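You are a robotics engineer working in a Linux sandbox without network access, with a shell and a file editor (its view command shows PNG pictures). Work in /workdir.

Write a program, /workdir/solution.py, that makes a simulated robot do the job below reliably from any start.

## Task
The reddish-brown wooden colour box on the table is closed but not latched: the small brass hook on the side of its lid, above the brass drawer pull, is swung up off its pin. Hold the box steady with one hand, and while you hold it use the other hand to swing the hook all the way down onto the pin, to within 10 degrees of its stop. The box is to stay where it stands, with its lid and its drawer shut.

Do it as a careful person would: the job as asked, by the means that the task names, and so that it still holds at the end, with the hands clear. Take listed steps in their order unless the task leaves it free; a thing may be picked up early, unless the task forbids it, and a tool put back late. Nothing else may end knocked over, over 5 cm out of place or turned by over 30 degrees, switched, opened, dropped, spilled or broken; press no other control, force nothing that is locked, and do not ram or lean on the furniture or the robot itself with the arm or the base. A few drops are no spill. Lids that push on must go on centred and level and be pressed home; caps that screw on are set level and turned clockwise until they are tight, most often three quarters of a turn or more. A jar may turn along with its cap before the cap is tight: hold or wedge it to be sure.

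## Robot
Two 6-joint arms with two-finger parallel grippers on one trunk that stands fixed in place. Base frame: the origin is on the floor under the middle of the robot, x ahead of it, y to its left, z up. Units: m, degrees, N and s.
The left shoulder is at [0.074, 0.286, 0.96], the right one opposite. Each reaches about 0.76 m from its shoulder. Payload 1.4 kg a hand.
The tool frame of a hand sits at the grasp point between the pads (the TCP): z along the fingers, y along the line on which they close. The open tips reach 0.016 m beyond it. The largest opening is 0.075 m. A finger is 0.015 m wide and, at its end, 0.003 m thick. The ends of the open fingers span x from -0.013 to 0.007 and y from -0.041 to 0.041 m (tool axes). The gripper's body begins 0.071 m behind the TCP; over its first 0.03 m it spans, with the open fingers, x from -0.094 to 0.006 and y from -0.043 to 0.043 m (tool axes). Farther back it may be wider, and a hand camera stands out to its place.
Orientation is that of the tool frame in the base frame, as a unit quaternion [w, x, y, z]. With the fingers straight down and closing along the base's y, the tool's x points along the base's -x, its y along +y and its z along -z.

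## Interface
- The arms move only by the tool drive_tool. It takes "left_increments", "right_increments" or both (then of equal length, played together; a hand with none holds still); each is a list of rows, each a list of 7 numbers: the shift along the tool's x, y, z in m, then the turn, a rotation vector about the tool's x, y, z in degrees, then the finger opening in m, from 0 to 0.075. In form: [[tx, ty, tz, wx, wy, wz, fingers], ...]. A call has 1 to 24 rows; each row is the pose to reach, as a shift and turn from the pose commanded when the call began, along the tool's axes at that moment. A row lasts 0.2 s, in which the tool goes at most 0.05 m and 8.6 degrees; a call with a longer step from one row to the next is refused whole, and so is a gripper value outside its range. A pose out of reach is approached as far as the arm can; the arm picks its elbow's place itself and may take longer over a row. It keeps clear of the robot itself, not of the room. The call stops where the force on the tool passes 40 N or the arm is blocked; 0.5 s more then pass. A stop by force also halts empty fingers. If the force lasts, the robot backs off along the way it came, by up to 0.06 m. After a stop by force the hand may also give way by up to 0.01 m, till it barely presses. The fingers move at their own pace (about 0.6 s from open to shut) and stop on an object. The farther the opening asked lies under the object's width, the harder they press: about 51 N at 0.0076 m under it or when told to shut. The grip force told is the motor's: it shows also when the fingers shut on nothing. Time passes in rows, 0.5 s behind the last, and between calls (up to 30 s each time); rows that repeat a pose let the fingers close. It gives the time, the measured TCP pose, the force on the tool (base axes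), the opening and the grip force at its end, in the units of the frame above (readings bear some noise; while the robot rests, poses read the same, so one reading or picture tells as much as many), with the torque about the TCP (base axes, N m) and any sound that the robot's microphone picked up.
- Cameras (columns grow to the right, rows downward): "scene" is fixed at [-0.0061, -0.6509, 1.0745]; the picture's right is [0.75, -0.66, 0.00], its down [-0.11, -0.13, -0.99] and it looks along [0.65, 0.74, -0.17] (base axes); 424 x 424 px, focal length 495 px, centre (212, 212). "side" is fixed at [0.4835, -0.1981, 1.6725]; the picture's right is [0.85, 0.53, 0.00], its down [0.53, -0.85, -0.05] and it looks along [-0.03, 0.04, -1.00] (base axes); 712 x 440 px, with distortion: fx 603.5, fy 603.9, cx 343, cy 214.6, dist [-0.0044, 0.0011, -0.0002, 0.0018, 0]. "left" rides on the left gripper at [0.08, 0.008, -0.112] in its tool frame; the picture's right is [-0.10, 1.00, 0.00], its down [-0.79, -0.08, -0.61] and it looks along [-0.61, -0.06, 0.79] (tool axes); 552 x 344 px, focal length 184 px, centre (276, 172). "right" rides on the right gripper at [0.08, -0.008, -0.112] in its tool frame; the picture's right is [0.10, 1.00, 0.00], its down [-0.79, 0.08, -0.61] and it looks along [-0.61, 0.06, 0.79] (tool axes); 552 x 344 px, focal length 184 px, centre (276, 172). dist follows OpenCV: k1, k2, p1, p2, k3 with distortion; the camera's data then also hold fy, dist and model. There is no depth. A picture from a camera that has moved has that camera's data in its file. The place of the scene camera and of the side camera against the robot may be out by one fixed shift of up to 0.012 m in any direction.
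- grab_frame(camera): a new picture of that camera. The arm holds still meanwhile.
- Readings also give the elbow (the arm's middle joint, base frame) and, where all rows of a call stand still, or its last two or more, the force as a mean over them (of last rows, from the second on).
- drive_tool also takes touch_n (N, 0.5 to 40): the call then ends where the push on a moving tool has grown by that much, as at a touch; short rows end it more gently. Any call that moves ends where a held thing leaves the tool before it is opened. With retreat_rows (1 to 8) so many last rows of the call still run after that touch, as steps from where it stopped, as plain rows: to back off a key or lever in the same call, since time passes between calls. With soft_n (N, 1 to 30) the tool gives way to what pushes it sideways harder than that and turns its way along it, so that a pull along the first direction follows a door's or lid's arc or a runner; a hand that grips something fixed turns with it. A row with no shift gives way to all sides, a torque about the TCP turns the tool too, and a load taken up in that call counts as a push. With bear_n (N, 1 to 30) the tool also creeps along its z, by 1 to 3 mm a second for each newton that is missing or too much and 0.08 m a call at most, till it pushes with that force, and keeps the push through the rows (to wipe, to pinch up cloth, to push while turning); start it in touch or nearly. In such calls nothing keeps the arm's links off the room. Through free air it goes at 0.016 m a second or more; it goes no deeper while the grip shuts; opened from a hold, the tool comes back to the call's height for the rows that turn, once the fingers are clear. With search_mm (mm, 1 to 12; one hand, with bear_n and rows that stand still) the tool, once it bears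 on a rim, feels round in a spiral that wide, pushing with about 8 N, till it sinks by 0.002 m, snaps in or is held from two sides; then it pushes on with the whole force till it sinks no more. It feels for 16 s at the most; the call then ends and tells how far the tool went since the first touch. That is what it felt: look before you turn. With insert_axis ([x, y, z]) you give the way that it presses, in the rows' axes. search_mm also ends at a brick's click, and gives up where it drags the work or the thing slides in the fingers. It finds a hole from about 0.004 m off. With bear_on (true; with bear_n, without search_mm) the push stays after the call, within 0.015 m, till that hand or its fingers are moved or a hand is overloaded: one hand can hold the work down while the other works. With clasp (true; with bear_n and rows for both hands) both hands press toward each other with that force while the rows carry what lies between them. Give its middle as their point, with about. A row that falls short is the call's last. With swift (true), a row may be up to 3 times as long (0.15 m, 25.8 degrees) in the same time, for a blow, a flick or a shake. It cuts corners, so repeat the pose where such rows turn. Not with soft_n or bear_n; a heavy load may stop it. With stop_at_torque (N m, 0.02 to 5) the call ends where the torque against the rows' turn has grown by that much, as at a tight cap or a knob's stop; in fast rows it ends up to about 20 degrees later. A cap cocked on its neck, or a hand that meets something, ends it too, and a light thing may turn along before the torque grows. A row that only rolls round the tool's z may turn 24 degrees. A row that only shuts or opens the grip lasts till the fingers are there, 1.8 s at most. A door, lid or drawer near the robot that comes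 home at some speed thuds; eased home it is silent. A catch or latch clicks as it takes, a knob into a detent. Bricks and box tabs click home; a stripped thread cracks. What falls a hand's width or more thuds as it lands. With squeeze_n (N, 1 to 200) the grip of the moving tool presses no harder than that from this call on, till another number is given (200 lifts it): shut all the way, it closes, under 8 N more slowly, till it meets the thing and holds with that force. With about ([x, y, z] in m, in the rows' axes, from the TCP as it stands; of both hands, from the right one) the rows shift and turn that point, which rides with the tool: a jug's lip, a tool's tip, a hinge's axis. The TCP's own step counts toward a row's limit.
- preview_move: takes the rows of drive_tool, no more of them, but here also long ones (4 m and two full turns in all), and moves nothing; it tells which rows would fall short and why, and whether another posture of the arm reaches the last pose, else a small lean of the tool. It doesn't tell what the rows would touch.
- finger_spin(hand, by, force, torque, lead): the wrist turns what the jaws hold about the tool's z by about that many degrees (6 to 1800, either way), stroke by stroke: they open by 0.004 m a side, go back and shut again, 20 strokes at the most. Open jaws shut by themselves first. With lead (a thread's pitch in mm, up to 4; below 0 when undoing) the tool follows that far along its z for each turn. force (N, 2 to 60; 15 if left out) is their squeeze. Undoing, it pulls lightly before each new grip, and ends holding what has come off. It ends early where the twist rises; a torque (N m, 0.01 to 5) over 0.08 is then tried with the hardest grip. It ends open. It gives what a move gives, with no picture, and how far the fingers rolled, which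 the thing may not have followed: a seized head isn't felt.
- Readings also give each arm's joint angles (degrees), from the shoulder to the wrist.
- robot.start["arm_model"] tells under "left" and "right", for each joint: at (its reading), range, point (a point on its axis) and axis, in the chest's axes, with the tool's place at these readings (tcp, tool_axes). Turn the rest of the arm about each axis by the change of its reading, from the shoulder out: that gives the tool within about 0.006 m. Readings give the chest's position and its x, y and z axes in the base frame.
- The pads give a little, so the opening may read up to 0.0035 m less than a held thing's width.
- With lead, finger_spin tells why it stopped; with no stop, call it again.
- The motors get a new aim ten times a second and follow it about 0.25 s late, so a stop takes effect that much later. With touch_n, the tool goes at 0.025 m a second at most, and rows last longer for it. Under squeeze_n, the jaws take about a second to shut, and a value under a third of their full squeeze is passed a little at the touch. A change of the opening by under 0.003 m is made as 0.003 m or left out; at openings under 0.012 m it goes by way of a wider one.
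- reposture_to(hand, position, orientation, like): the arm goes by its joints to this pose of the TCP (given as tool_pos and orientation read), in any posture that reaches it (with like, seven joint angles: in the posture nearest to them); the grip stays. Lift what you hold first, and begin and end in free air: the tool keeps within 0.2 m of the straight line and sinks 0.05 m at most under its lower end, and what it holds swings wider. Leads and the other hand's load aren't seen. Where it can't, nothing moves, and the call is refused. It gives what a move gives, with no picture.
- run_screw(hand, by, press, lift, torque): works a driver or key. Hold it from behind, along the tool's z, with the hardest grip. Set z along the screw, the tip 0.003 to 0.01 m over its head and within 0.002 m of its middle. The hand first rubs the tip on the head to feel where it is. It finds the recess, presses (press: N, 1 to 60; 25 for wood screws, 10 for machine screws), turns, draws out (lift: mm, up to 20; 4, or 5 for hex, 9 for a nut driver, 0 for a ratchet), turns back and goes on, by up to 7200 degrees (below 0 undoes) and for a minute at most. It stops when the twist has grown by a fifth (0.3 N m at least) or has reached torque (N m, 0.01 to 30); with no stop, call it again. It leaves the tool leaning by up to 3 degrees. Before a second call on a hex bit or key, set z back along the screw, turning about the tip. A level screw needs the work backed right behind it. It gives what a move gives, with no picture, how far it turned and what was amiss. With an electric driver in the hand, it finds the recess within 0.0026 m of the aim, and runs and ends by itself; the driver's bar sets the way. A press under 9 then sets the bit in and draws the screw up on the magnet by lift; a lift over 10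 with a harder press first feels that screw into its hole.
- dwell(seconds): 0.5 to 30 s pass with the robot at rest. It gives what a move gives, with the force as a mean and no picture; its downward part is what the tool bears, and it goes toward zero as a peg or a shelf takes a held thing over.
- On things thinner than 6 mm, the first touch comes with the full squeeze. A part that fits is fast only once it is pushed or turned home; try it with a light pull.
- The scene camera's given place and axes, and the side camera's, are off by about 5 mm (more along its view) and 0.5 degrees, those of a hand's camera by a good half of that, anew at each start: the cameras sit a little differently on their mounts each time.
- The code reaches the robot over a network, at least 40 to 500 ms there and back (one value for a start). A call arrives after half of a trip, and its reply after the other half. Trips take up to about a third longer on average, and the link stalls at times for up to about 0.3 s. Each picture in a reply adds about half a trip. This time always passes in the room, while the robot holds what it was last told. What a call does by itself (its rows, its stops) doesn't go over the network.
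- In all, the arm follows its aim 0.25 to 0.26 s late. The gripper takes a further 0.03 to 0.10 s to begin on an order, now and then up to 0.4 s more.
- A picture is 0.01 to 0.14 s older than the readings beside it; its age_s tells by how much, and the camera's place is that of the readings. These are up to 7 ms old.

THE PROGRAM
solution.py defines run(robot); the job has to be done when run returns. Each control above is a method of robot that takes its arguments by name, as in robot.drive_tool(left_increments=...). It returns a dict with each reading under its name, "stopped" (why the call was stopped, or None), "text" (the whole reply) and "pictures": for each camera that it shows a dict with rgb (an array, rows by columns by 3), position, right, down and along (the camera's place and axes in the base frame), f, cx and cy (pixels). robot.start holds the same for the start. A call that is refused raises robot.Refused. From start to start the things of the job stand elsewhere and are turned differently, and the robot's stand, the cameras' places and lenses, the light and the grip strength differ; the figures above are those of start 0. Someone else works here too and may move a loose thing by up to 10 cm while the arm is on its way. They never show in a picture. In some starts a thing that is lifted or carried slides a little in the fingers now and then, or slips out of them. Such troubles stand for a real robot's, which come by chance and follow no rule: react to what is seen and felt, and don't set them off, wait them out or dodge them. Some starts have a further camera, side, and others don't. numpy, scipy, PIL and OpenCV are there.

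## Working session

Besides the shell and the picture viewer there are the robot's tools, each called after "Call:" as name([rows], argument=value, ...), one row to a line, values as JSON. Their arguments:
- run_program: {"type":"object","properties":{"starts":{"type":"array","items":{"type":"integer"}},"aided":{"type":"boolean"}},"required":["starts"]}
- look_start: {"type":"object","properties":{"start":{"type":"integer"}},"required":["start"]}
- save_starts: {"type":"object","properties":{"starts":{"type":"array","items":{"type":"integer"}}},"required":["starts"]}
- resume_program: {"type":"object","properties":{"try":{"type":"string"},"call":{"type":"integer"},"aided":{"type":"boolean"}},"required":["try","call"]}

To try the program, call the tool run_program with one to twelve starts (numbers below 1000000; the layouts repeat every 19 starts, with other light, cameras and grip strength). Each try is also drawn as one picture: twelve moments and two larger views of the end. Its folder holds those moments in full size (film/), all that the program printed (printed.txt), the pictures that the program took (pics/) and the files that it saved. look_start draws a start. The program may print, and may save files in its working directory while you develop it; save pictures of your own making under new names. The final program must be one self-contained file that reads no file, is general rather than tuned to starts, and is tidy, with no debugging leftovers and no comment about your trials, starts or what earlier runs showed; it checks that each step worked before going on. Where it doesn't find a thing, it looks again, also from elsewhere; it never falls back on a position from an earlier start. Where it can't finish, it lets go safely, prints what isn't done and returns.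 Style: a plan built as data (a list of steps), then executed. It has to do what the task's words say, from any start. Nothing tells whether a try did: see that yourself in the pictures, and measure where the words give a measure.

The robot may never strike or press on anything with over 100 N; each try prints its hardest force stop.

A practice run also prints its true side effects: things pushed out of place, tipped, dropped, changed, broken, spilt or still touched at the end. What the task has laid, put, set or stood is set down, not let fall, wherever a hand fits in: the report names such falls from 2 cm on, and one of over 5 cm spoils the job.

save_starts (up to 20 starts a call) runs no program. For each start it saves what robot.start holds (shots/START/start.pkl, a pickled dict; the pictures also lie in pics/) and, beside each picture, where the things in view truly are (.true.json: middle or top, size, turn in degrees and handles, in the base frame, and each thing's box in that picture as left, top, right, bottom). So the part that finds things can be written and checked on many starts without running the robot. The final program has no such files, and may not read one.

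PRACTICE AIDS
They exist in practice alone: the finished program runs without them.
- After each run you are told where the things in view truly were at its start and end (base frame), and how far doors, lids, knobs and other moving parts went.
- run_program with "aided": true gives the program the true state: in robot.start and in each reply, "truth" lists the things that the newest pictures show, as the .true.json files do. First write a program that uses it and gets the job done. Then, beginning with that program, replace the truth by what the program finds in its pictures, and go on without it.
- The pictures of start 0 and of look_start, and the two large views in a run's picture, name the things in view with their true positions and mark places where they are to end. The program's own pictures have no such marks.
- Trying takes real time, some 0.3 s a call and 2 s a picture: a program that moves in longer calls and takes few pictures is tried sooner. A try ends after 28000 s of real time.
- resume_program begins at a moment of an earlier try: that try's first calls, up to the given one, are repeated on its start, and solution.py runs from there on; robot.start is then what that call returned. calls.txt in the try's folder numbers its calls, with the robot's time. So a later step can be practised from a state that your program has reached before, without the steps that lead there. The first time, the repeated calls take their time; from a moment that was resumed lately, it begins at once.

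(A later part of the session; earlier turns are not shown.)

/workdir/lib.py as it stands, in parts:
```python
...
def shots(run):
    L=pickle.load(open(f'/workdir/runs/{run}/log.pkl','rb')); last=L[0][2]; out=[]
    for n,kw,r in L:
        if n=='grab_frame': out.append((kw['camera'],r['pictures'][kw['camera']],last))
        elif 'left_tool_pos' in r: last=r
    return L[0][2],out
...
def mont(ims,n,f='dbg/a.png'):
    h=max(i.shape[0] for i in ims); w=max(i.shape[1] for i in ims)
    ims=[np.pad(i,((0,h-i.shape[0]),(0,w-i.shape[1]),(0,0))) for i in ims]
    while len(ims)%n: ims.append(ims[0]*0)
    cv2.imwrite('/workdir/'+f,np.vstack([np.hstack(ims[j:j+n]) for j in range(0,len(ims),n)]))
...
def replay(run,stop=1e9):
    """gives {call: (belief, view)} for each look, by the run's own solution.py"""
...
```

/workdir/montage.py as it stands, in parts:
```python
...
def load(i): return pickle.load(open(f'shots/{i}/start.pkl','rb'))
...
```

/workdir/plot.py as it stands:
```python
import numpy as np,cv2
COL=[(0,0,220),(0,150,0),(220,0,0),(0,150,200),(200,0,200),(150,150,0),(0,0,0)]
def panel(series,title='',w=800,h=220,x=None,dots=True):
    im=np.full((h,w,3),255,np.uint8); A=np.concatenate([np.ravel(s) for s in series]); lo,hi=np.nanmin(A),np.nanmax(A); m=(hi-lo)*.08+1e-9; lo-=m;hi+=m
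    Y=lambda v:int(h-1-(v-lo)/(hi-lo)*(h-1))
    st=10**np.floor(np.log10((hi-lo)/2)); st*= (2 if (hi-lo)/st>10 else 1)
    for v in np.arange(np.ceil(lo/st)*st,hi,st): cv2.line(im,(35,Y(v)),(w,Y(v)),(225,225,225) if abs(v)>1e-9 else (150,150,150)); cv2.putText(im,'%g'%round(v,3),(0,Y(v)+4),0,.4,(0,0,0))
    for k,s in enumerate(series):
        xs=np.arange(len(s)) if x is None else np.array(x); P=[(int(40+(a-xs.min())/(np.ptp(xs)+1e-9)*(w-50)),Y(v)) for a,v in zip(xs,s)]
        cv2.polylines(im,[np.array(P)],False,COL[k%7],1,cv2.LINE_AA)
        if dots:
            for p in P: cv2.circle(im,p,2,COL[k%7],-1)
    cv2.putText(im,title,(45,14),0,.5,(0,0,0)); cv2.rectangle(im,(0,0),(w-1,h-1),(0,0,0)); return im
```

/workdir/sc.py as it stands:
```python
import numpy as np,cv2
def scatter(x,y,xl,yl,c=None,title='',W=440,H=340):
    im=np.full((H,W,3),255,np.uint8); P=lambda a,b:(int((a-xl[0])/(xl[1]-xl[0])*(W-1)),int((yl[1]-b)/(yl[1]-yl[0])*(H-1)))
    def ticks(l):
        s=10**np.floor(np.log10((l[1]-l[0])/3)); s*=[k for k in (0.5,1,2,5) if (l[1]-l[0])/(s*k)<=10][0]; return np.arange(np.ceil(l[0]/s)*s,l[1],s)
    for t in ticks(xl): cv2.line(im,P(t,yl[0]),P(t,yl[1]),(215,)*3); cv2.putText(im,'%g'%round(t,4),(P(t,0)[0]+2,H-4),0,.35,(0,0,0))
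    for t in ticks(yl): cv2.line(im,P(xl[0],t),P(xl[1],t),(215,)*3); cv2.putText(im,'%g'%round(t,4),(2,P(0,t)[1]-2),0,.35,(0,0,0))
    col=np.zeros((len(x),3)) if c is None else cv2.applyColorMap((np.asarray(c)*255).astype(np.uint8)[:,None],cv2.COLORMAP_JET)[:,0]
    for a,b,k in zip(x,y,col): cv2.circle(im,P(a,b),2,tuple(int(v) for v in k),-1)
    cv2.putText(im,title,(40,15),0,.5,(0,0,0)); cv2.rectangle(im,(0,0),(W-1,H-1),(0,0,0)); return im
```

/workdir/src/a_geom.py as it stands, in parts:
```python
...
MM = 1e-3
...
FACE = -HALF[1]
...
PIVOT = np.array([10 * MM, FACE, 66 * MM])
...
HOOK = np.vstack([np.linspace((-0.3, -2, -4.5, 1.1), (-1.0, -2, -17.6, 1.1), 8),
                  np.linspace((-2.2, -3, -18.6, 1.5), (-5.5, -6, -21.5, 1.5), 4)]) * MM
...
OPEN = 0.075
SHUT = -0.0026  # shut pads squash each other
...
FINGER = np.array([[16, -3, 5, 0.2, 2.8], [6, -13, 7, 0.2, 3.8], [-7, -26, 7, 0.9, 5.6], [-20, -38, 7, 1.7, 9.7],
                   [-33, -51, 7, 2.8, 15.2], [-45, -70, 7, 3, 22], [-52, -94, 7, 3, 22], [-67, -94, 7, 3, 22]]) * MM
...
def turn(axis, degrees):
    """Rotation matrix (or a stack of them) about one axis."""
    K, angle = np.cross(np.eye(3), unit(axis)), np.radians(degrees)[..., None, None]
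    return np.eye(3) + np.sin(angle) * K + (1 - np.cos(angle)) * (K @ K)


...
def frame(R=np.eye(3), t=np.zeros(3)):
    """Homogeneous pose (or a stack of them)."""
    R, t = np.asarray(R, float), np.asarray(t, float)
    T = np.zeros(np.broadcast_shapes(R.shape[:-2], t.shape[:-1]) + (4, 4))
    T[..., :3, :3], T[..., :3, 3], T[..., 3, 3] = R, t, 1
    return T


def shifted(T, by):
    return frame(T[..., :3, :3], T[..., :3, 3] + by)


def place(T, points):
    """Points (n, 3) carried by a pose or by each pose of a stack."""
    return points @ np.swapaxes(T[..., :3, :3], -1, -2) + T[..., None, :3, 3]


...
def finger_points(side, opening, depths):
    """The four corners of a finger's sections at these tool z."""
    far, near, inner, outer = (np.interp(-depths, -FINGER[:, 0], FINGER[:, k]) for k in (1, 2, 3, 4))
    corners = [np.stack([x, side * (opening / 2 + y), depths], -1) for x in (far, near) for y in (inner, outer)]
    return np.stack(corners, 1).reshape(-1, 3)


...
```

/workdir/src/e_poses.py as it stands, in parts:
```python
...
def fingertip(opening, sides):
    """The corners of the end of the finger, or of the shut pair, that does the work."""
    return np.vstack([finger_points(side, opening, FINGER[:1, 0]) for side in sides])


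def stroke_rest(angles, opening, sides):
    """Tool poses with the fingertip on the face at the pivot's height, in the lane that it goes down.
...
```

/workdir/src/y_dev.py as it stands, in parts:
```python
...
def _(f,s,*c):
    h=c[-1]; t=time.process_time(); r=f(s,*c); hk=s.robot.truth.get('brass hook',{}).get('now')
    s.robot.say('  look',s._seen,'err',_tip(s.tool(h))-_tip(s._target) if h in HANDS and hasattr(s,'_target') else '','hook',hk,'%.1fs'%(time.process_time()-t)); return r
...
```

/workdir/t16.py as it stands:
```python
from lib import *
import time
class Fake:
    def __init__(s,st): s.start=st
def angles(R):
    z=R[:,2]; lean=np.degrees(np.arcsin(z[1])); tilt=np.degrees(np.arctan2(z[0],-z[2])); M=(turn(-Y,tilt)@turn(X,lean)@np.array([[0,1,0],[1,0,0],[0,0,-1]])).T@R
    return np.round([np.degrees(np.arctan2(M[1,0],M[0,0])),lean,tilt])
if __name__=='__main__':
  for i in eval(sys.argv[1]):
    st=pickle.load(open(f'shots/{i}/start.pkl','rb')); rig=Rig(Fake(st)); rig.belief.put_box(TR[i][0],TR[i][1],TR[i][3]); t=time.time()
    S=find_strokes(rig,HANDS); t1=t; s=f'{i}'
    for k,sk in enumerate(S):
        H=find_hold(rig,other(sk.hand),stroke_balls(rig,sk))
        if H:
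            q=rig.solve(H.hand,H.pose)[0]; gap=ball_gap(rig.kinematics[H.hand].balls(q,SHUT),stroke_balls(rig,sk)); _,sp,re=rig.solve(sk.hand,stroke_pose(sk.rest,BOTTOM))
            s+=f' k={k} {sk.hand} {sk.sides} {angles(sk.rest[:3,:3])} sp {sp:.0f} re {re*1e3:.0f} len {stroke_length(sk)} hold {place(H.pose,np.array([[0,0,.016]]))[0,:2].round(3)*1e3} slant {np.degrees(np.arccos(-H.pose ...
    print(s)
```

```bash
cd /workdir
cat t14.py; cat t22.py | head -40
```

```text
from t12 import *
def cand(op,side,g):
    R=orient(*g); f=[finger_points(s,op,DEPTHS) for s in ((side,-side) if side else (1,-1))]
    tips=f[0][:4] if side else np.vstack([f[0][:4],f[1][:4]]); tip=tips.mean(0); depth=((tips-tip)@R.T)[:,1].max()
    return (op,side,g,frame(R,PIVOT-(depth+0.0015)*Y-R@tip),tip)
ims=[]
for op,side,g in [(SHUT,0,(90,40,20)),(SHUT,0,(90,30,0)),(SHUT,0,(90,40,40)),(SHUT,0,(90,40,-30)),(SHUT,0,(-90,40,20)),(SHUT,0,(-90,40,-30)),(SHUT,0,(0,25,20)),(SHUT,0,(45,30,30)),(SHUT,0,(-45,30,30)),(SHUT,0,(-5,10,58)),(OPEN,-1,(-52,3,66)),(OPEN,-1,(-5,10,65))]:
    c=cand(op,side,g); row=[]
    for w in (-0.0014,0,0.0015,0.003):
        tab=table(c,w*1e3); M=np.array([[run(tab,u,v) for u in US[:-6]] for v in VS[::-1][10:]])
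        im=np.where((M<=4)[...,None],[80,200,80],np.where((M<=10)[...,None],[80,220,220],np.where((M>90)[...,None],[0,0,160],[60,60,60]))).astype(np.uint8)
        im=cv2.resize(im,None,fx=5,fy=5,interpolation=0)
        for u in (-20,-10,0):
            for v in (0,-10,-20,-30): cv2.circle(im,(int((u-US[0]+.5)*5),int((VS[-11]-v+.5)*5)),2,(255,255,255),-1)
        row.append(np.pad(im,((16,2),(2,2),(0,0))))
    im=np.hstack(row); cv2.putText(im,str((side,g)),(0,12),0,.5,(255,255,255)); ims.append(np.pad(im,((0,0),(0,14),(0,0))))
mont(ims,3)
from lib import *
import multiprocessing as mp
np.set_printoptions(precision=2)
def job(a):
    run,ks=a; N=open(f'runs/{run}/notes.txt').read().split('\n')
    k0=[int(b[1:].split(']')[0]) for a,b in zip(N,N[1:]) if ' support ' in a and ' look ' in b][0]
    out,g=replay(run,max([k0]+ks)+1); np.set_printoptions(precision=2); R=[]
    for k,n,off in [(k0,-Z,-TOP)]+[(k,Y,FACE) for k in ks]:
        b,v,T=out.get(k) or out[k+1]; op=OPEN if v.opening>0.05 else SHUT
        shape=np.vstack([finger_points(s,op,FINGER[:5,0]) for s in (-1,1)]); d=T[:3,:3].T@n; meas=off-T[:3,3]@n
        eye=np.linalg.inv(b.box_in(v))[:3,3]
        R.append((run,k,v.name,'lid' if k==k0 else 'face',d,(meas-(shape@d).max())*1e3,eye*1e3,b.x[Belief.CAMERA[v.name]][:3]*1e3,op))
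    return R
A=[('011_start%d'%s,k) for s,k in ((1,[54,58]),(2,[]),(4,[]),(6,[]),(8,[]),(9,[56,66]),(12,[69]),(13,[56,62]),(15,[]),(16,[]),(17,[]),(18,[57]))]+[('010_start5',[56,94]),('008_start0',[72]),('009_start3',[68])]
with mp.Pool(2) as p: R=sum(p.map(job,A),[])
pickle.dump(R,open('contact.pkl','wb'))
for r in sorted(R,key=lambda r:r[3]): print(r[0],r[1],r[2],r[3],r[4].round(2),'gap %.1f'%r[5],'eye',r[6].round(),'mount',r[7].round(1),'open' if r[8]>0 else '')
```

```bash
cd /workdir; cat > t28.py <<'E'
# collect (tool pose in box frame, true hook angle) during strokes
from lib import *
import multiprocessing as mp
def job(run):
    try: out,g=replay(run)
    except Exception as e: print(run,'fail',repr(e)); return []
    L=pickle.load(open(f'runs/{run}/log.pkl','rb')); R=[]; hk=None
    for i,(n,kw,r) in enumerate(L):
        for t in r.get('truth',[]) or []:
            if t['name']=='brass hook': hk=t['now']
        if i in out and out[i][2] is not None:
            b,v,T=out[i]; op=OPEN if v.opening>0.05 else SHUT
            R.append(dict(run=run,i=i,T=T,op=op,hook=hk,hand=v.name,fresh=any(t['name']=='brass hook' for t in r.get('truth',[]) or [])))
    return R
runs=[os.path.basename(d) for p in sys.argv[1:] for d in sorted(glob.glob(f'runs/{p}_*'))]
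with mp.Pool(2) as p: R=sum(p.map(job,runs),[])
pickle.dump(R,open('dbg/contacts.pkl','wb')); print(len(R))
E
OMP_NUM_THREADS=1 timeout 570 python3 t28.py 010 011 012
```

```text
check the hook: the hook stands 64 degrees from its stop
check the hook: the hook stands 78 degrees from its stop
swing the hook down: the right arm was stopped near the box
choose poses: the hook is out of reach
choose poses: the hook is out of reach
hold the box: the hand does not bear on the lid
hold the box: the hand does not bear on the lid
hold the box: the hand does not bear on the lid
hold the box: the hand does not bear on the lid
Not done: hold the box, find the hook, swing the hook down, check the hook, let go, check the box
Done: the hook is seen 4 degrees from its stop.
Done: the hook is seen 2 degrees from its stop.
swing the hook down: the left arm was stopped near the box
hold the box: the hand does not bear on the lid
hold the box: the hand does not bear on the lid
hold the box: the hand does not bear on the lid
hold the box: the hand does not bear on the lid
Not done: hold the box, find the hook, swing the hook down, check the hook, let go, check the box
Done: the hook is seen 2 degrees from its stop.
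Done: the hook is seen 4 degrees from its stop.
check the hook: the hook stands 32 degrees from its stop
Done: the hook is seen 0 degrees from its stop.
Done: the hook is seen 0 degrees from its stop.
Done: the hook is seen 0 degrees from its stop.multiprocessing.pool.RemoteTraceback: 
"""
Traceback (most recent call last):
  File "/workdir/t28.py", line 12, in job
    b,v,T=out[i]; op=OPEN if v.opening>0.05 else SHUT
                             ^^^^^^^^^^^^^^
TypeError: '>' not supported between instances of 'NoneType' and 'float'
"""

The above exception was the direct cause of the following exception:

Traceback (most recent call last):
  File "/workdir/t28.py", line 16, in <module>
    with mp.Pool(2) as p: R=sum(p.map(job,runs),[])
                                ~~~~~^^^^^^^^^^
TypeError: '>' not supported between instances of 'NoneType' and 'float'
```

```bash
cd /workdir; sed -i "s/if i in out and out\[i\]\[2\] is not None:/if i in out and out[i][2] is not None and out[i][1].name in HANDS:/" t28.py; OMP_NUM_THREADS=1 timeout 570 python3 t28.py 010 011 012 | tail -1
cat > t29.py <<'E'
from lib import *
from sc import scatter
R=pickle.load(open('dbg/contacts.pkl','rb'))
def fdist(P,op):
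    x,y,z=np.moveaxis(P,-1,0); far,near,inner,outer=(np.interp(-z,-FINGER[:,0],FINGER[:,k]) for k in (1,2,3,4)); g=[]
    for side in (-1,1):
        a=side*y-op/2; b=np.stack([z-FINGER[0,0],(far-x)*.7,x-near,a-outer,inner-a-(0.002 if op<0 else 0)]); g.append(np.linalg.norm(np.maximum(b,0),axis=0)+np.minimum(b.max(0),0))
    return np.min(g,0)
def hookpts(th): return place(frame(turn(Y,th),PIVOT),HOOK[:,:3])
rows=[]
for a,b in zip(R,R[1:]):
    if a['run']!=b['run'] or not(a['fresh'] and b['fresh']) or b['i']-a['i']>2: continue
    d=fdist(place(np.linalg.inv(b['T']),hookpts(b['hook'])),b['op'])-HOOK[:,3]
    if d.min()>0.012: continue
    tips=place(b['T'],np.vstack([finger_points(s,b['op'],FINGER[:1,0]) for s in (-1,1)])); gap=FACE-tips[:,1].max()
    rows.append((b['run'],b['i'],a['hook'],b['hook'],d.min()*1e3,d.argmin(),gap*1e3,d[:8].min()*1e3,d[8:].min()*1e3))
if __name__=='__main__':
    M=np.array([r[2:] for r in rows],float); mv=(M[:,0]-M[:,1]>2)&(M[:,1]>1)
    print(len(M),mv.sum(),M[mv,2].mean(),M[mv,2].std())
    mont([scatter(M[:,1],M[:,2],(-3,85),(-4,8),0.1+0.8*mv,'distance vs angle (red: pushed)'),scatter(M[mv,4],M[mv,2],(-1,9),(-4,8),M[mv,1]/80,'distance vs face gap (pushed)'),scatter(M[mv,5],M[mv,6],(-4,8),(-4,8),M[mv,1]/80,'tab vs shank dist (pushed)')],3)
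E
python3 t29.py
```

```text
775
426 145 0.8569043398899735 1.5747850391392249
```

View /workdir/dbg/a.png

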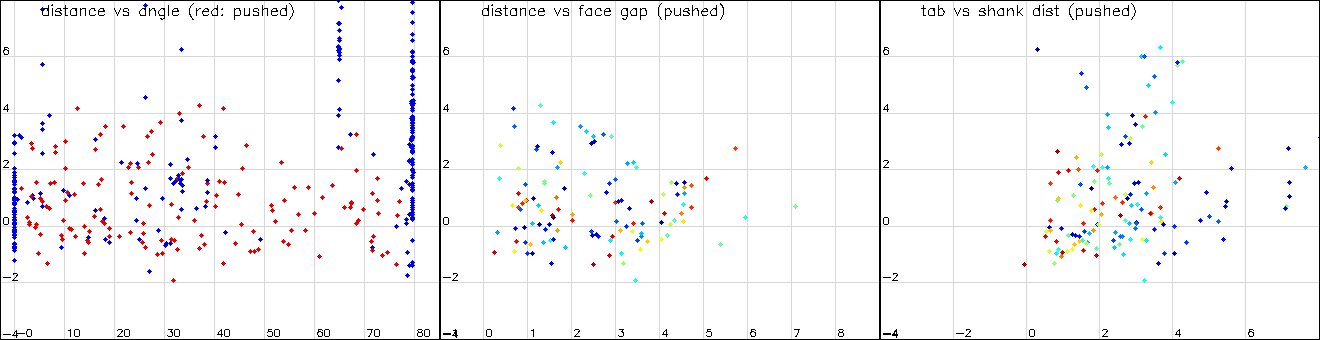

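```bash
cd /workdir; cat > t30.py <<'E'
from t29 import *
from scipy.optimize import least_squares
S=[]
for a,b in zip(R,R[1:]):
    if a['run']!=b['run'] or not(a['fresh'] and b['fresh']) or b['i']-a['i']>2: continue
    d=fdist(place(np.linalg.inv(b['T']),hookpts(b['hook'])),b['op'])-HOOK[:,3]
    if d.min()<0.008: S.append((b,a['hook']-b['hook']>2 and b['hook']>1))
runs=sorted({b['run'] for b,_ in S}); ri=np.array([runs.index(b['run']) for b,_ in S])
T=np.array([b['T'] for b,_ in S]); th=np.array([b['hook'] for b,_ in S]); mv=np.array([m for _,m in S]); op=np.array([b['op'] for b,_ in S])
def dist(p,off=None):
    H=np.vstack([HOOK[:8],np.c_[np.linspace(p[:3],p[3:6],5),np.full(5,p[6])]*MM]); P=place(frame(turn(Y,th),PIVOT),H[:,:3])
    TT=shifted(T,(off[ri] if off is not None else 0)+p[7]*MM*Y)
    P=place(np.linalg.inv(TT),np.zeros((1,3)))+P@TT[:,:3,:3]
    d=np.where((op>0)[:,None],fdist(P,OPEN),fdist(P,SHUT))-H[:,3]
    return d.min(1)*1e3
p0=np.array([-2.2,-3,-18.6,-5.5,-6,-21.5,1.5,0])
def res(v):
    d=dist(v[:8],v[8:].reshape(-1,3)*MM); return np.r_[np.where(mv,d,np.minimum(d,0))/0.7,(v[:8]-p0)/2,v[8:]/1.0]
for k in range(3):
    r=least_squares(res,np.r_[p0+k*np.random.randn(8)*.7,np.zeros(3*len(runs))],loss='soft_l1',max_nfev=40,diff_step=None); v=r.x
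    d=dist(v[:8],v[8:].reshape(-1,3)*MM); print(r.cost,v[:8],d[mv].mean(),d[mv].std(),v[8:].reshape(-1,3).mean(0),v[8:].reshape(-1,3).std(0))
d=dist(v[:8])
for k,run in enumerate(runs): print(run,v[8:].reshape(-1,3)[k],d[mv&(ri==k)].round(1))
E
python3 t30.py
```

```text
66.55892099476246 [ -1.81  -3.3  -18.41  -6.25  -5.53 -22.69   0.79   1.16] 0.24785333379454075 0.5812857871349912 [ 0.76  0.04 -0.69] [0.83 0.56 0.61]
64.98912182102991 [ -2.08  -2.49 -18.01  -6.78  -6.82 -22.07   0.18   1.04] 0.24619641014043778 0.5537662865943817 [ 0.82  0.04 -0.7 ] [0.83 0.57 0.72]
71.78752355726901 [ -2.39  -2.85  -7.76  -7.7   -4.81 -23.27  -0.7    1.11] 0.21547019464400796 0.6318552799006947 [ 0.69  0.03 -0.18] [0.77 0.58 0.77]
010_start11 [ 2.42 -0.6  -2.66] [2.3 3.1 2.8 1.9 1.7 2.4 3.5 3.8]
010_start14 [-0.57 -0.17  0.31] [-0.5 -0.8 -0.3  1.5]
010_start5 [ 0.28  0.32 -1.05] [ 2.   0.6  0.2  0.5  0.1  0.3  1.   0.7  1.3  1.2  0.7  0.5 -0.5]
010_start7 [ 0.72 -0.46 -0.58] [1.1 0.9 0.6 0.4 0.5 1.  1.5]
011_start1 [ 0.56  1.35 -0.55] [2.1 2. ]
011_start12 [ 0.31 -0.08  0.  ] [-0.1 -0.4 -0.6  1.   0.6  0.2  0.1  0.4]
011_start13 [ 2.1   0.63 -0.23] [0.3 1.8 2.4 2.3 2.4 2.2]
011_start15 [ 0.93 -0.54  0.59] [-0.6 -1.5  0.1  0.7  0.9  0.2  1.2]
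011_start16 [ 2.04 -0.55 -0.61] [-0.7  0.6  2.2  2.   1.9  2.   0.5  0.8]
011_start17 [-0.29  0.1   0.07] [-0.9  0.7 -0.3  0.1  0.4  0.2 -0.3]
011_start18 [-0.02 -0.07  0.11] [-0.2  0.1  0.4]
011_start2 [ 0.5   0.42 -1.39] [1.8 3.  3.8 2.1]
011_start4 [ 0.09  0.07 -0.19] [-0.6  1.5]
011_start6 [ 0.83 -0.9  -0.42] [0.2 2.6 2.8 1.3]
011_start8 [0.25 0.65 0.51] [-0.3 -1.3 -1.2  0.3  0.6  0.7]
011_start9 [ 0.35 -0.39  0.63] [-1.1 -0.3  0.7]
012_start1 [0.34 0.85 0.49] [-0.   0.5  0.3  1.7  2.1  0.6  0.1  0.   0.6]
012_start18 [ 1.09 -0.16  0.11] [ 0.3 -0.8 -0.2 -0.1  0.7  0.6  1.9]
012_start3 [ 1.37 -0.66 -0.24] [-1.4 -0.8 -0.7 -0.5 -0.9  0.9  0.9  1.4]
012_start5 [ 0.4   0.94 -0.13] [0.3 1.6 0.7 1.  1.1 0.6 0.8 0.8]
012_start7 [1.51 0.36 0.21] [ 0.1 -0.3 -0.4  0.   0.4  1.3  1.2  3.5 -0.   1.2  2.1  1.8]
012_start9 [-0.06 -0.37  0.95] [-1.1 -0.5 -0.5 -0.4  0.   0.2  0.2  0.2]
```

```bash
cd /workdir; OMP_NUM_THREADS=1 python3 t16.py "range(19)" | cut -c1-110
```

```text
0 k=0 right (-1, 1) [-88.  27.  10.] sp 58 re 166 len 4.75 hold [-59.   4.] slant 38 gap 70 [37. 58. 53. 31. 8
1 k=1 right (-1, 1) [-76.  32.  17.] sp 49 re 50 len 4.5 hold [-58.  38.] slant 49 gap 42 [  25.   66.   53.  
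2 k=0 right (-1, 1) [-90.  29.  10.] sp 46 re 58 len 5.0 hold [-23.   9.] slant 36 gap 68 [14. 55. 57. 36. 71.
3 k=0 right (-1, 1) [-41.  16.  63.] sp 44 re 25 len 4.75 hold [-46.  32.] slant 27 gap 95 [18. 57. 54. 43. 83
4 k=0 right (-1, 1) [-91.  32.  17.] sp 58 re 53 len 5.0 hold [-73.  28.] slant 36 gap 91 [ 35.  59.  53.  33.
5 k=3 left (-1, 1) [115.  37.  27.] sp 21 re 44 len 4.0 hold [66. -6.] slant 49 gap 42 [ 16.  62.  51.  18.  8
6 k=0 right (-1, 1) [-89.  31.  10.] sp 55 re 175 len 5.0 hold [-72.  28.] slant 45 gap 75 [  32.   59.   59. 
7 k=0 right (-1,) [-55.   4.  67.] sp 42 re 17 len 4.5 hold [-17.  49.] slant 31 gap 47 [26. 60. 52. 38. 82. 8
8 k=4 left (-1, 1) [125.  39.  24.] sp 21 re 45 len 4.25 hold [ 45. -30.] slant 37 gap 31 [ 11.  56.  55.  33.
9 k=0 left (-1, 1) [108.  30.  10.] sp 21 re 62 len 4.5 hold [67. 22.] slant 42 gap 100 [ 7. 59. 53. 34. 64. -
10 k=0 right (-1, 1) [-72.  32.  33.] sp 59 re 50 len 5.0 hold [-67.  36.] slant 15 gap 100 [13. 53. 57. 56. 8
11 k=0 right (-1,) [-56.   4.  67.] sp 24 re 22 len 4.5 hold [71. 23.] slant 22 gap 63 [27. 53. 60. 45. 83. 71
12 k=0 right (-1, 1) [-90.  24.  39.] sp 60 re 51 len 5.5 hold [-46.  32.] slant 27 gap 97 [25. 57. 55. 42. 86
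13 k=0 right (-1, 1) [-92.  23.  10.] sp 58 re 90 len 5.0 hold [-65.  31.] slant 29 gap 86 [28. 54. 58. 39. 86
14 k=0 left (-1, 1) [ 94.  21. -28.] sp 56 re 53 len 6.5 hold [75. 28.] slant 14 gap 87 [ 32.  56.  55.  57.  
15 k=0 right (-1, 1) [90. 27. 10.] sp 33 re 124 len 5.25 hold [-73. -11.] slant 45 gap 47 [21. 58. 57. 29. 59.
16 k=0 left (-1, 1) [90. 27. 10.] sp 34 re 100 len 5.25 hold [69. 39.] slant 49 gap 86 [26. 59. 56. 16. 91. 16
17 k=0 right (-1, 1) [-88.  27.  10.] sp 68 re 152 len 4.75 hold [-74.  44.] slant 43 gap 45 [ 36.  61.  58.  
18 k=0 left (-1, 1) [95. 32. 10.] sp 22 re 57 len 5.0 hold [71. 35.] slant 34 gap 82 [11. 54. 59. 33. 89. -1.]
```

```bash
cd /workdir; cat > t31.py <<'E'
from lib import *
from t29 import fdist
import multiprocessing as mp
POSES=[(SHUT,(-1,1),(-90,28,10)),(SHUT,(-1,1),(90,28,10)),(SHUT,(-1,1),(-41,16,63)),(SHUT,(-1,1),(120,38,25)),(OPEN,(-1,),(-55,4,67)),(SHUT,(-1,1),(94,21,-28)),(SHUT,(-1,1),(-90,24,39)),(SHUT,(-1,1),(-76,32,17)),(SHUT,(-1,1),(-90,18,10)),(OPEN,(-1,),(-90,45,20))]
XS,YS,ZS,TH=np.arange(-30,6.1,.5),np.arange(-2,12.1,.5),np.arange(-34,14.1,.5),np.arange(0,81,1.)
def table(k):
    op,sides,g=POSES[k]; R=stroke_rest(np.array([g],float),op,sides)[0][:3,:3]; c=fingertip(op,sides)@R.T
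    ref=np.array([c[:,0].mean(),c[:,1].max(),c[:,2].mean()])
    # finger as a voxel distance field about its reference point
    gx,gy,gz=np.arange(-32,32.1,.25),np.arange(-10,14.1,.25),np.arange(-40,40.1,.25)
    G=np.stack(np.meshgrid(gx,gy,gz,indexing='ij'),-1)*MM; Dm=(fdist((G+ref)@R,op)*1e3).astype(np.float32)
    out=np.zeros((len(XS),len(YS),len(ZS),len(TH)),bool)
    for t,th in enumerate(TH):
        for b in HOOK[3:]:
            p=turn(Y,th)@b[:3]*1e3+[0.8,0,-0.5]*np.array([-1,0,-1])
            ix=np.clip(np.round((p[0]-XS+32)*4).astype(int),0,len(gx)-1); iy=np.clip(np.round((p[1]+YS+10)*4).astype(int),0,len(gy)-1); iz=np.clip(np.round((p[2]-ZS+40)*4).astype(int),0,len(gz)-1)
            out[...,t]|=Dm[np.ix_(ix,iy,iz)]<b[3]*1e3-0.2
    return out
if __name__=='__main__':
    with mp.Pool(2) as p: pickle.dump([np.packbits(t,-1) for t in p.map(table,range(len(POSES)))],open('dbg/tables.pkl','wb'))
E
time python3 t31.py; cat > t32.py <<'E'
from t31 import *
TB=[np.unpackbits(t,-1)[...,:81].astype(bool) for t in pickle.load(open('dbg/tables.pkl','rb'))]
def look(tb,p): return tb[np.clip(np.round((p[:,0]+30)*2).astype(int),0,len(XS)-1),np.clip(np.round((p[:,1]+2)*2).astype(int),0,len(YS)-1),np.clip(np.round((p[:,2]+34)*2).astype(int),0,len(ZS)-1)]
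def sim(k,way,N=400,th0=80,scale=1,zn=1.5):
    """way: x, model gap, z of the tip; finger is 1.1 nearer the hook than modelled"""
    rng=np.random.default_rng(0); tb=TB[k]; way=np.array(way,float)
    P=way[None]+scale*(rng.normal(size=(N,1,3))*[1.2,1.1,1.3]+rng.normal(size=(N,len(way),3))*[.6,.6,zn])-[0,1.1,0]
    P[...,1]=np.maximum(P[...,1],0.5); th=np.full(N,th0); out=np.zeros(N); n=np.arange(N); I=np.arange(81)
    for a,b in zip(range(len(way)),range(1,len(way))):
        for s in np.linspace(0,1,int(np.linalg.norm(way[b]-way[a])*2)+3)[1:]:
            p=P[:,a]+s*(P[:,b]-P[:,a]); out=np.maximum(out-.25,0)
            for _ in range(3):
                c=look(tb,p+out[:,None]*[0,1,0]); hit=c[n,th]
                free=np.where(~c&(I<=th[:,None]),I,0).max(1); ok=th-free<=7
                th=np.where(ok,free,th); out=out+0.5*(~ok)
                if ok.all(): break
    return th
def fine(way,step=4):
    way=np.array(way,float); o=[way[0]]
    for a,b in zip(way,way[1:]): o+=list(np.linspace(a,b,max(1,round(np.linalg.norm(b-a)/step))+1)[1:])
    return o
def endx(k,g,z):
    for x in XS:
        if look(TB[k],np.array([[x,g-1.1,z]]))[0,1:3].any(): return x
    return 0
if __name__=='__main__':
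  for name,f in {
   'now':lambda k,t:[(-15.5+5*t,3.7,7),(-15.5+5*t,3.7,-20),(endx(k,3.7,-20)+2,3.7,-20)],
   **{f'x{xa} zb{zb} xc{xc} zc{zc} g{g}':(lambda k,t,xa=xa,zb=zb,xc=xc,zc=zc,g=g:[(xa,g,10),(xa,g,zb),(xc,g,zc),(endx(k,g,zc)+3,g,zc)]) for g in (3.7,4.7) for xa in (-17,-19,-21) for zb,xc in ((-8,-13),(-14,-15),(-20,xa)) for zc in (-22,-25)}}.items():
    r=[(sim(k,fine(f(k,np.sin(np.radians(POSES[k][2][2])))))<=5).mean() for k in range(len(POSES))]
    print('%-32s'%name,np.round(np.array(r)*100).astype(int),'%.1f'%(np.mean(r)*100))
E
time python3 t32.py
```

```text
now                              [88 89 97 86 97 97 88 75 90 58] 86.5
x-17 zb-8 xc-13 zc-22 g3.7       [ 99 100  92  95  76 100  96  98 100  96] 95.0
x-17 zb-8 xc-13 zc-25 g3.7       [100 100  52  90  39 100 100 100 100  97] 87.8
x-17 zb-14 xc-15 zc-22 g3.7      [ 98 100  78  96  58 100  98  97  99  95] 91.8
x-17 zb-14 xc-15 zc-25 g3.7      [100 100  28  74  22 100 100  98 100  97] 81.8
x-17 zb-20 xc-17 zc-22 g3.7      [100 100  64  90  44  99  98  99 100  98] 89.1
x-17 zb-20 xc-17 zc-25 g3.7      [100 100  16  56  12  99 100  96 100  94] 77.3
x-19 zb-8 xc-13 zc-22 g3.7       [ 99 100  90  95  74 100  96  98 100  98] 94.9
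x-19 zb-8 xc-13 zc-25 g3.7       [100 100  47  89  34 100 100 100 100 100] 87.0
x-19 zb-14 xc-15 zc-22 g3.7      [ 98 100  74  94  54 100  98  97  99  97] 91.1
x-19 zb-14 xc-15 zc-25 g3.7      [100 100  25  70  16 100 100  98 100  98] 80.6
x-19 zb-20 xc-19 zc-22 g3.7      [ 99 100  34  80  22 100  98  98  99  97] 82.6
x-19 zb-20 xc-19 zc-25 g3.7      [100  99   7  29   4  98 100  92 100  91] 72.0
x-21 zb-8 xc-13 zc-22 g3.7       [ 99 100  88  95  71 100  96  98 100  98] 94.5
x-21 zb-8 xc-13 zc-25 g3.7       [100 100  45  86  31 100 100 100 100 100] 86.1
x-21 zb-14 xc-15 zc-22 g3.7      [ 98 100  66  93  47 100  98  97  99  97] 89.5
x-21 zb-14 xc-15 zc-25 g3.7      [100 100  20  64  13 100 100  98 100  98] 79.1
x-21 zb-20 xc-21 zc-22 g3.7      [ 99 100  12  54   6 100  96  96  99  96] 75.8
x-21 zb-20 xc-21 zc-25 g3.7      [100  97   0  12   0  99 100  82 100  82] 67.2
x-17 zb-8 xc-13 zc-22 g4.7       [98 99 80 90 53 95 96 94 98 91] 89.4
x-17 zb-8 xc-13 zc-25 g4.7       [ 99 100  33  80  16  96 100  96 100  91] 81.0
x-17 zb-14 xc-15 zc-22 g4.7      [ 98 100  60  88  35  97  96  92  97  88] 85.0
x-17 zb-14 xc-15 zc-25 g4.7      [ 99  99  15  59   9  97 100  92 100  86] 75.7
x-17 zb-20 xc-17 zc-22 g4.7      [ 99 100  44  80  23  96  97  94  99  89] 82.1
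x-17 zb-20 xc-17 zc-25 g4.7      [ 99  98  10  38   3  95 100  87  99  82] 71.2
x-19 zb-8 xc-13 zc-22 g4.7       [ 99  99  77  90  50 100  96  96  99  98] 90.3
x-19 zb-8 xc-13 zc-25 g4.7       [100 100  28  79  17 100 100  98 100  98] 81.9
x-19 zb-14 xc-15 zc-22 g4.7      [ 98 100  55  87  30 100  96  94  98  95] 85.1
x-19 zb-14 xc-15 zc-25 g4.7      [100  99  12  52   7  99 100  92 100  91] 75.1
x-19 zb-20 xc-19 zc-22 g4.7      [ 98 100  20  62  10  99  97  91  99  93] 76.7
x-19 zb-20 xc-19 zc-25 g4.7      [100  95   2  16   0  96 100  76  99  77] 66.3
x-21 zb-8 xc-13 zc-22 g4.7       [ 99  99  76  90  48 100  96  96  99  98] 89.9
x-21 zb-8 xc-13 zc-25 g4.7       [100 100  24  74  16 100 100  97 100  98] 80.9
x-21 zb-14 xc-15 zc-22 g4.7      [ 98 100  48  84  22 100  96  94  98  95] 83.2
x-21 zb-14 xc-15 zc-25 g4.7      [100  99  11  44   5  99 100  91 100  90] 73.8
x-21 zb-20 xc-21 zc-22 g4.7      [98 98  6 37  2 99 96 87 98 87] 70.9
x-21 zb-20 xc-21 zc-25 g4.7      [99 89  0  8  0 96 99 58 99 61] 61.0
real	2m35.013s
user	1m25.095s
sys	2m11.786s

real	0m31.639s
user	0m27.751s
sys	0m1.766s
```

```bash
cd /workdir; cat > t33.py <<'E'
from t32 import *
def path(k,v,g):
    t=np.sin(np.radians(POSES[k][2][2])); xa,zb,xc,zc=v[:4]+v[4:]*t
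    return fine([(xa,g,10),(xa,g,zb),(xc,g,zc),(max(endx(k,g,zc)+3,xc+1),g,zc)])
def score(v,g,scale=1.3): return np.array([(sim(k,path(k,v,g),N=300,scale=scale)<=5).mean() for k in range(len(POSES))])
def opt(g):
    v=np.array([-19,-8,-13,-23,5,0,3,4.]); best=score(v,g).mean()
    for st in (2,2,1,1):
        for j in range(8):
            for s in (-st,st):
                w=v.copy(); w[j]+=s; sc=score(w,g).mean()
                if sc>best+0.001: v,best=w,sc; break
    return g,v,best,score(v,g)*100,score(v,g,1)*100
if __name__=='__main__':
    with mp.Pool(2) as p:
        for r in p.map(opt,(3.7,4.5)): print(*r)
E
time python3 t33.py
```

```text
3.7 [-21.  -8. -11. -25.   5.   0.   5.   4.] 0.9893333333333333 [100.    99.67  98.    97.33  97.    99.33 100.    99.67 100.    98.33] [100.   100.    99.33  99.67  99.67  99.67 100.   100.   100.   100.  ]
4.5 [-21.  -8.  -9. -26.   3.  -2.   5.   4.] 0.983 [100.   100.    95.33  99.33  92.67  99.33 100.    99.33 100.    97.  ] [100.   100.    99.33  99.67  98.67 100.   100.   100.   100.   100.  ]
real	0m52.855s
user	1m18.693s
sys	0m1.819s
```

```bash
cd /workdir
cat > t34.py <<'E'
from t32 import *
for k in range(len(POSES)):
    t=np.sin(np.radians(POSES[k][2][2])); print(POSES[k][2],endx(k,4.2,-25.5+4*t)-5*t)
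def path(k,g,e,dz=0):
    t=np.sin(np.radians(POSES[k][2][2])); o=np.array([4.5*t,0,3*t])
    return fine(np.array([(-21,g,10),(-21,g,-10),(-10,g,-25),(e,g,-25+dz)])+o)
for g in (3.7,4.2,4.7,5.2):
  for e in (-7,-5):
    for sc in (1,1.5): print(g,e,sc,np.array([(sim(k,path(k,g,e),N=300,scale=sc)<=5).mean() for k in range(len(POSES))]).round(2)*100)
for th0 in (10,30,55): print('from',th0,np.array([(sim(k,path(k,4.2,-5),N=300,th0=th0)<=5).mean() for k in range(len(POSES))]).round(2)*100)
E
python3 t34.py
```

```text
(-90, 28, 10) -15.868240888334652
(90, 28, 10) -12.868240888334652
(-41, 16, 63) -12.95503262094184
(120, 38, 25) -14.113091308703497
(-55, 4, 67) -13.1025242672622
(94, 21, -28) -16.652642186070544
(-90, 24, 39) -15.146601955249187
(-76, 32, 17) -15.461858523613683
(-90, 18, 10) -15.868240888334652
(-90, 45, 20) -15.710100716628343
3.7 -7 1 [100. 100.  99. 100. 100. 100. 100. 100. 100. 100.]
3.7 -7 1.5 [100. 100.  94.  98.  95.  99. 100.  99. 100.  96.]
3.7 -5 1 [100. 100.  99. 100. 100. 100. 100. 100. 100. 100.]
3.7 -5 1.5 [100. 100.  95.  99.  95.  99. 100.  99. 100.  96.]
4.2 -7 1 [100. 100.  99. 100.  99. 100. 100. 100. 100. 100.]
4.2 -7 1.5 [99. 99. 92. 96. 93. 99. 99. 98. 99. 95.]
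4.2 -5 1 [100. 100.  99. 100.  99. 100. 100. 100. 100. 100.]
4.2 -5 1.5 [99. 99. 92. 97. 93. 99. 99. 98. 99. 95.]
4.7 -7 1 [100. 100.  98.  99.  98. 100. 100. 100. 100.  99.]
4.7 -7 1.5 [99. 99. 88. 94. 88. 97. 98. 96. 99. 91.]
4.7 -5 1 [100. 100.  98.  99.  98. 100. 100. 100. 100.  99.]
4.7 -5 1.5 [99. 99. 88. 94. 88. 97. 98. 96. 99. 91.]
5.2 -7 1 [100. 100.  96.  99.  96.  99. 100. 100. 100.  98.]
5.2 -7 1.5 [97. 97. 83. 90. 85. 94. 96. 93. 98. 86.]
5.2 -5 1 [100. 100.  96.  99.  96.  99. 100. 100. 100.  98.]
5.2 -5 1.5 [97. 98. 82. 90. 85. 94. 96. 93. 98. 87.]
from 10 [100. 100. 100. 100. 100. 100. 100. 100. 100. 100.]
from 30 [100. 100.  99. 100. 100. 100. 100. 100. 100. 100.]
from 55 [100. 100.  99. 100.  99. 100. 100. 100. 100. 100.]
```

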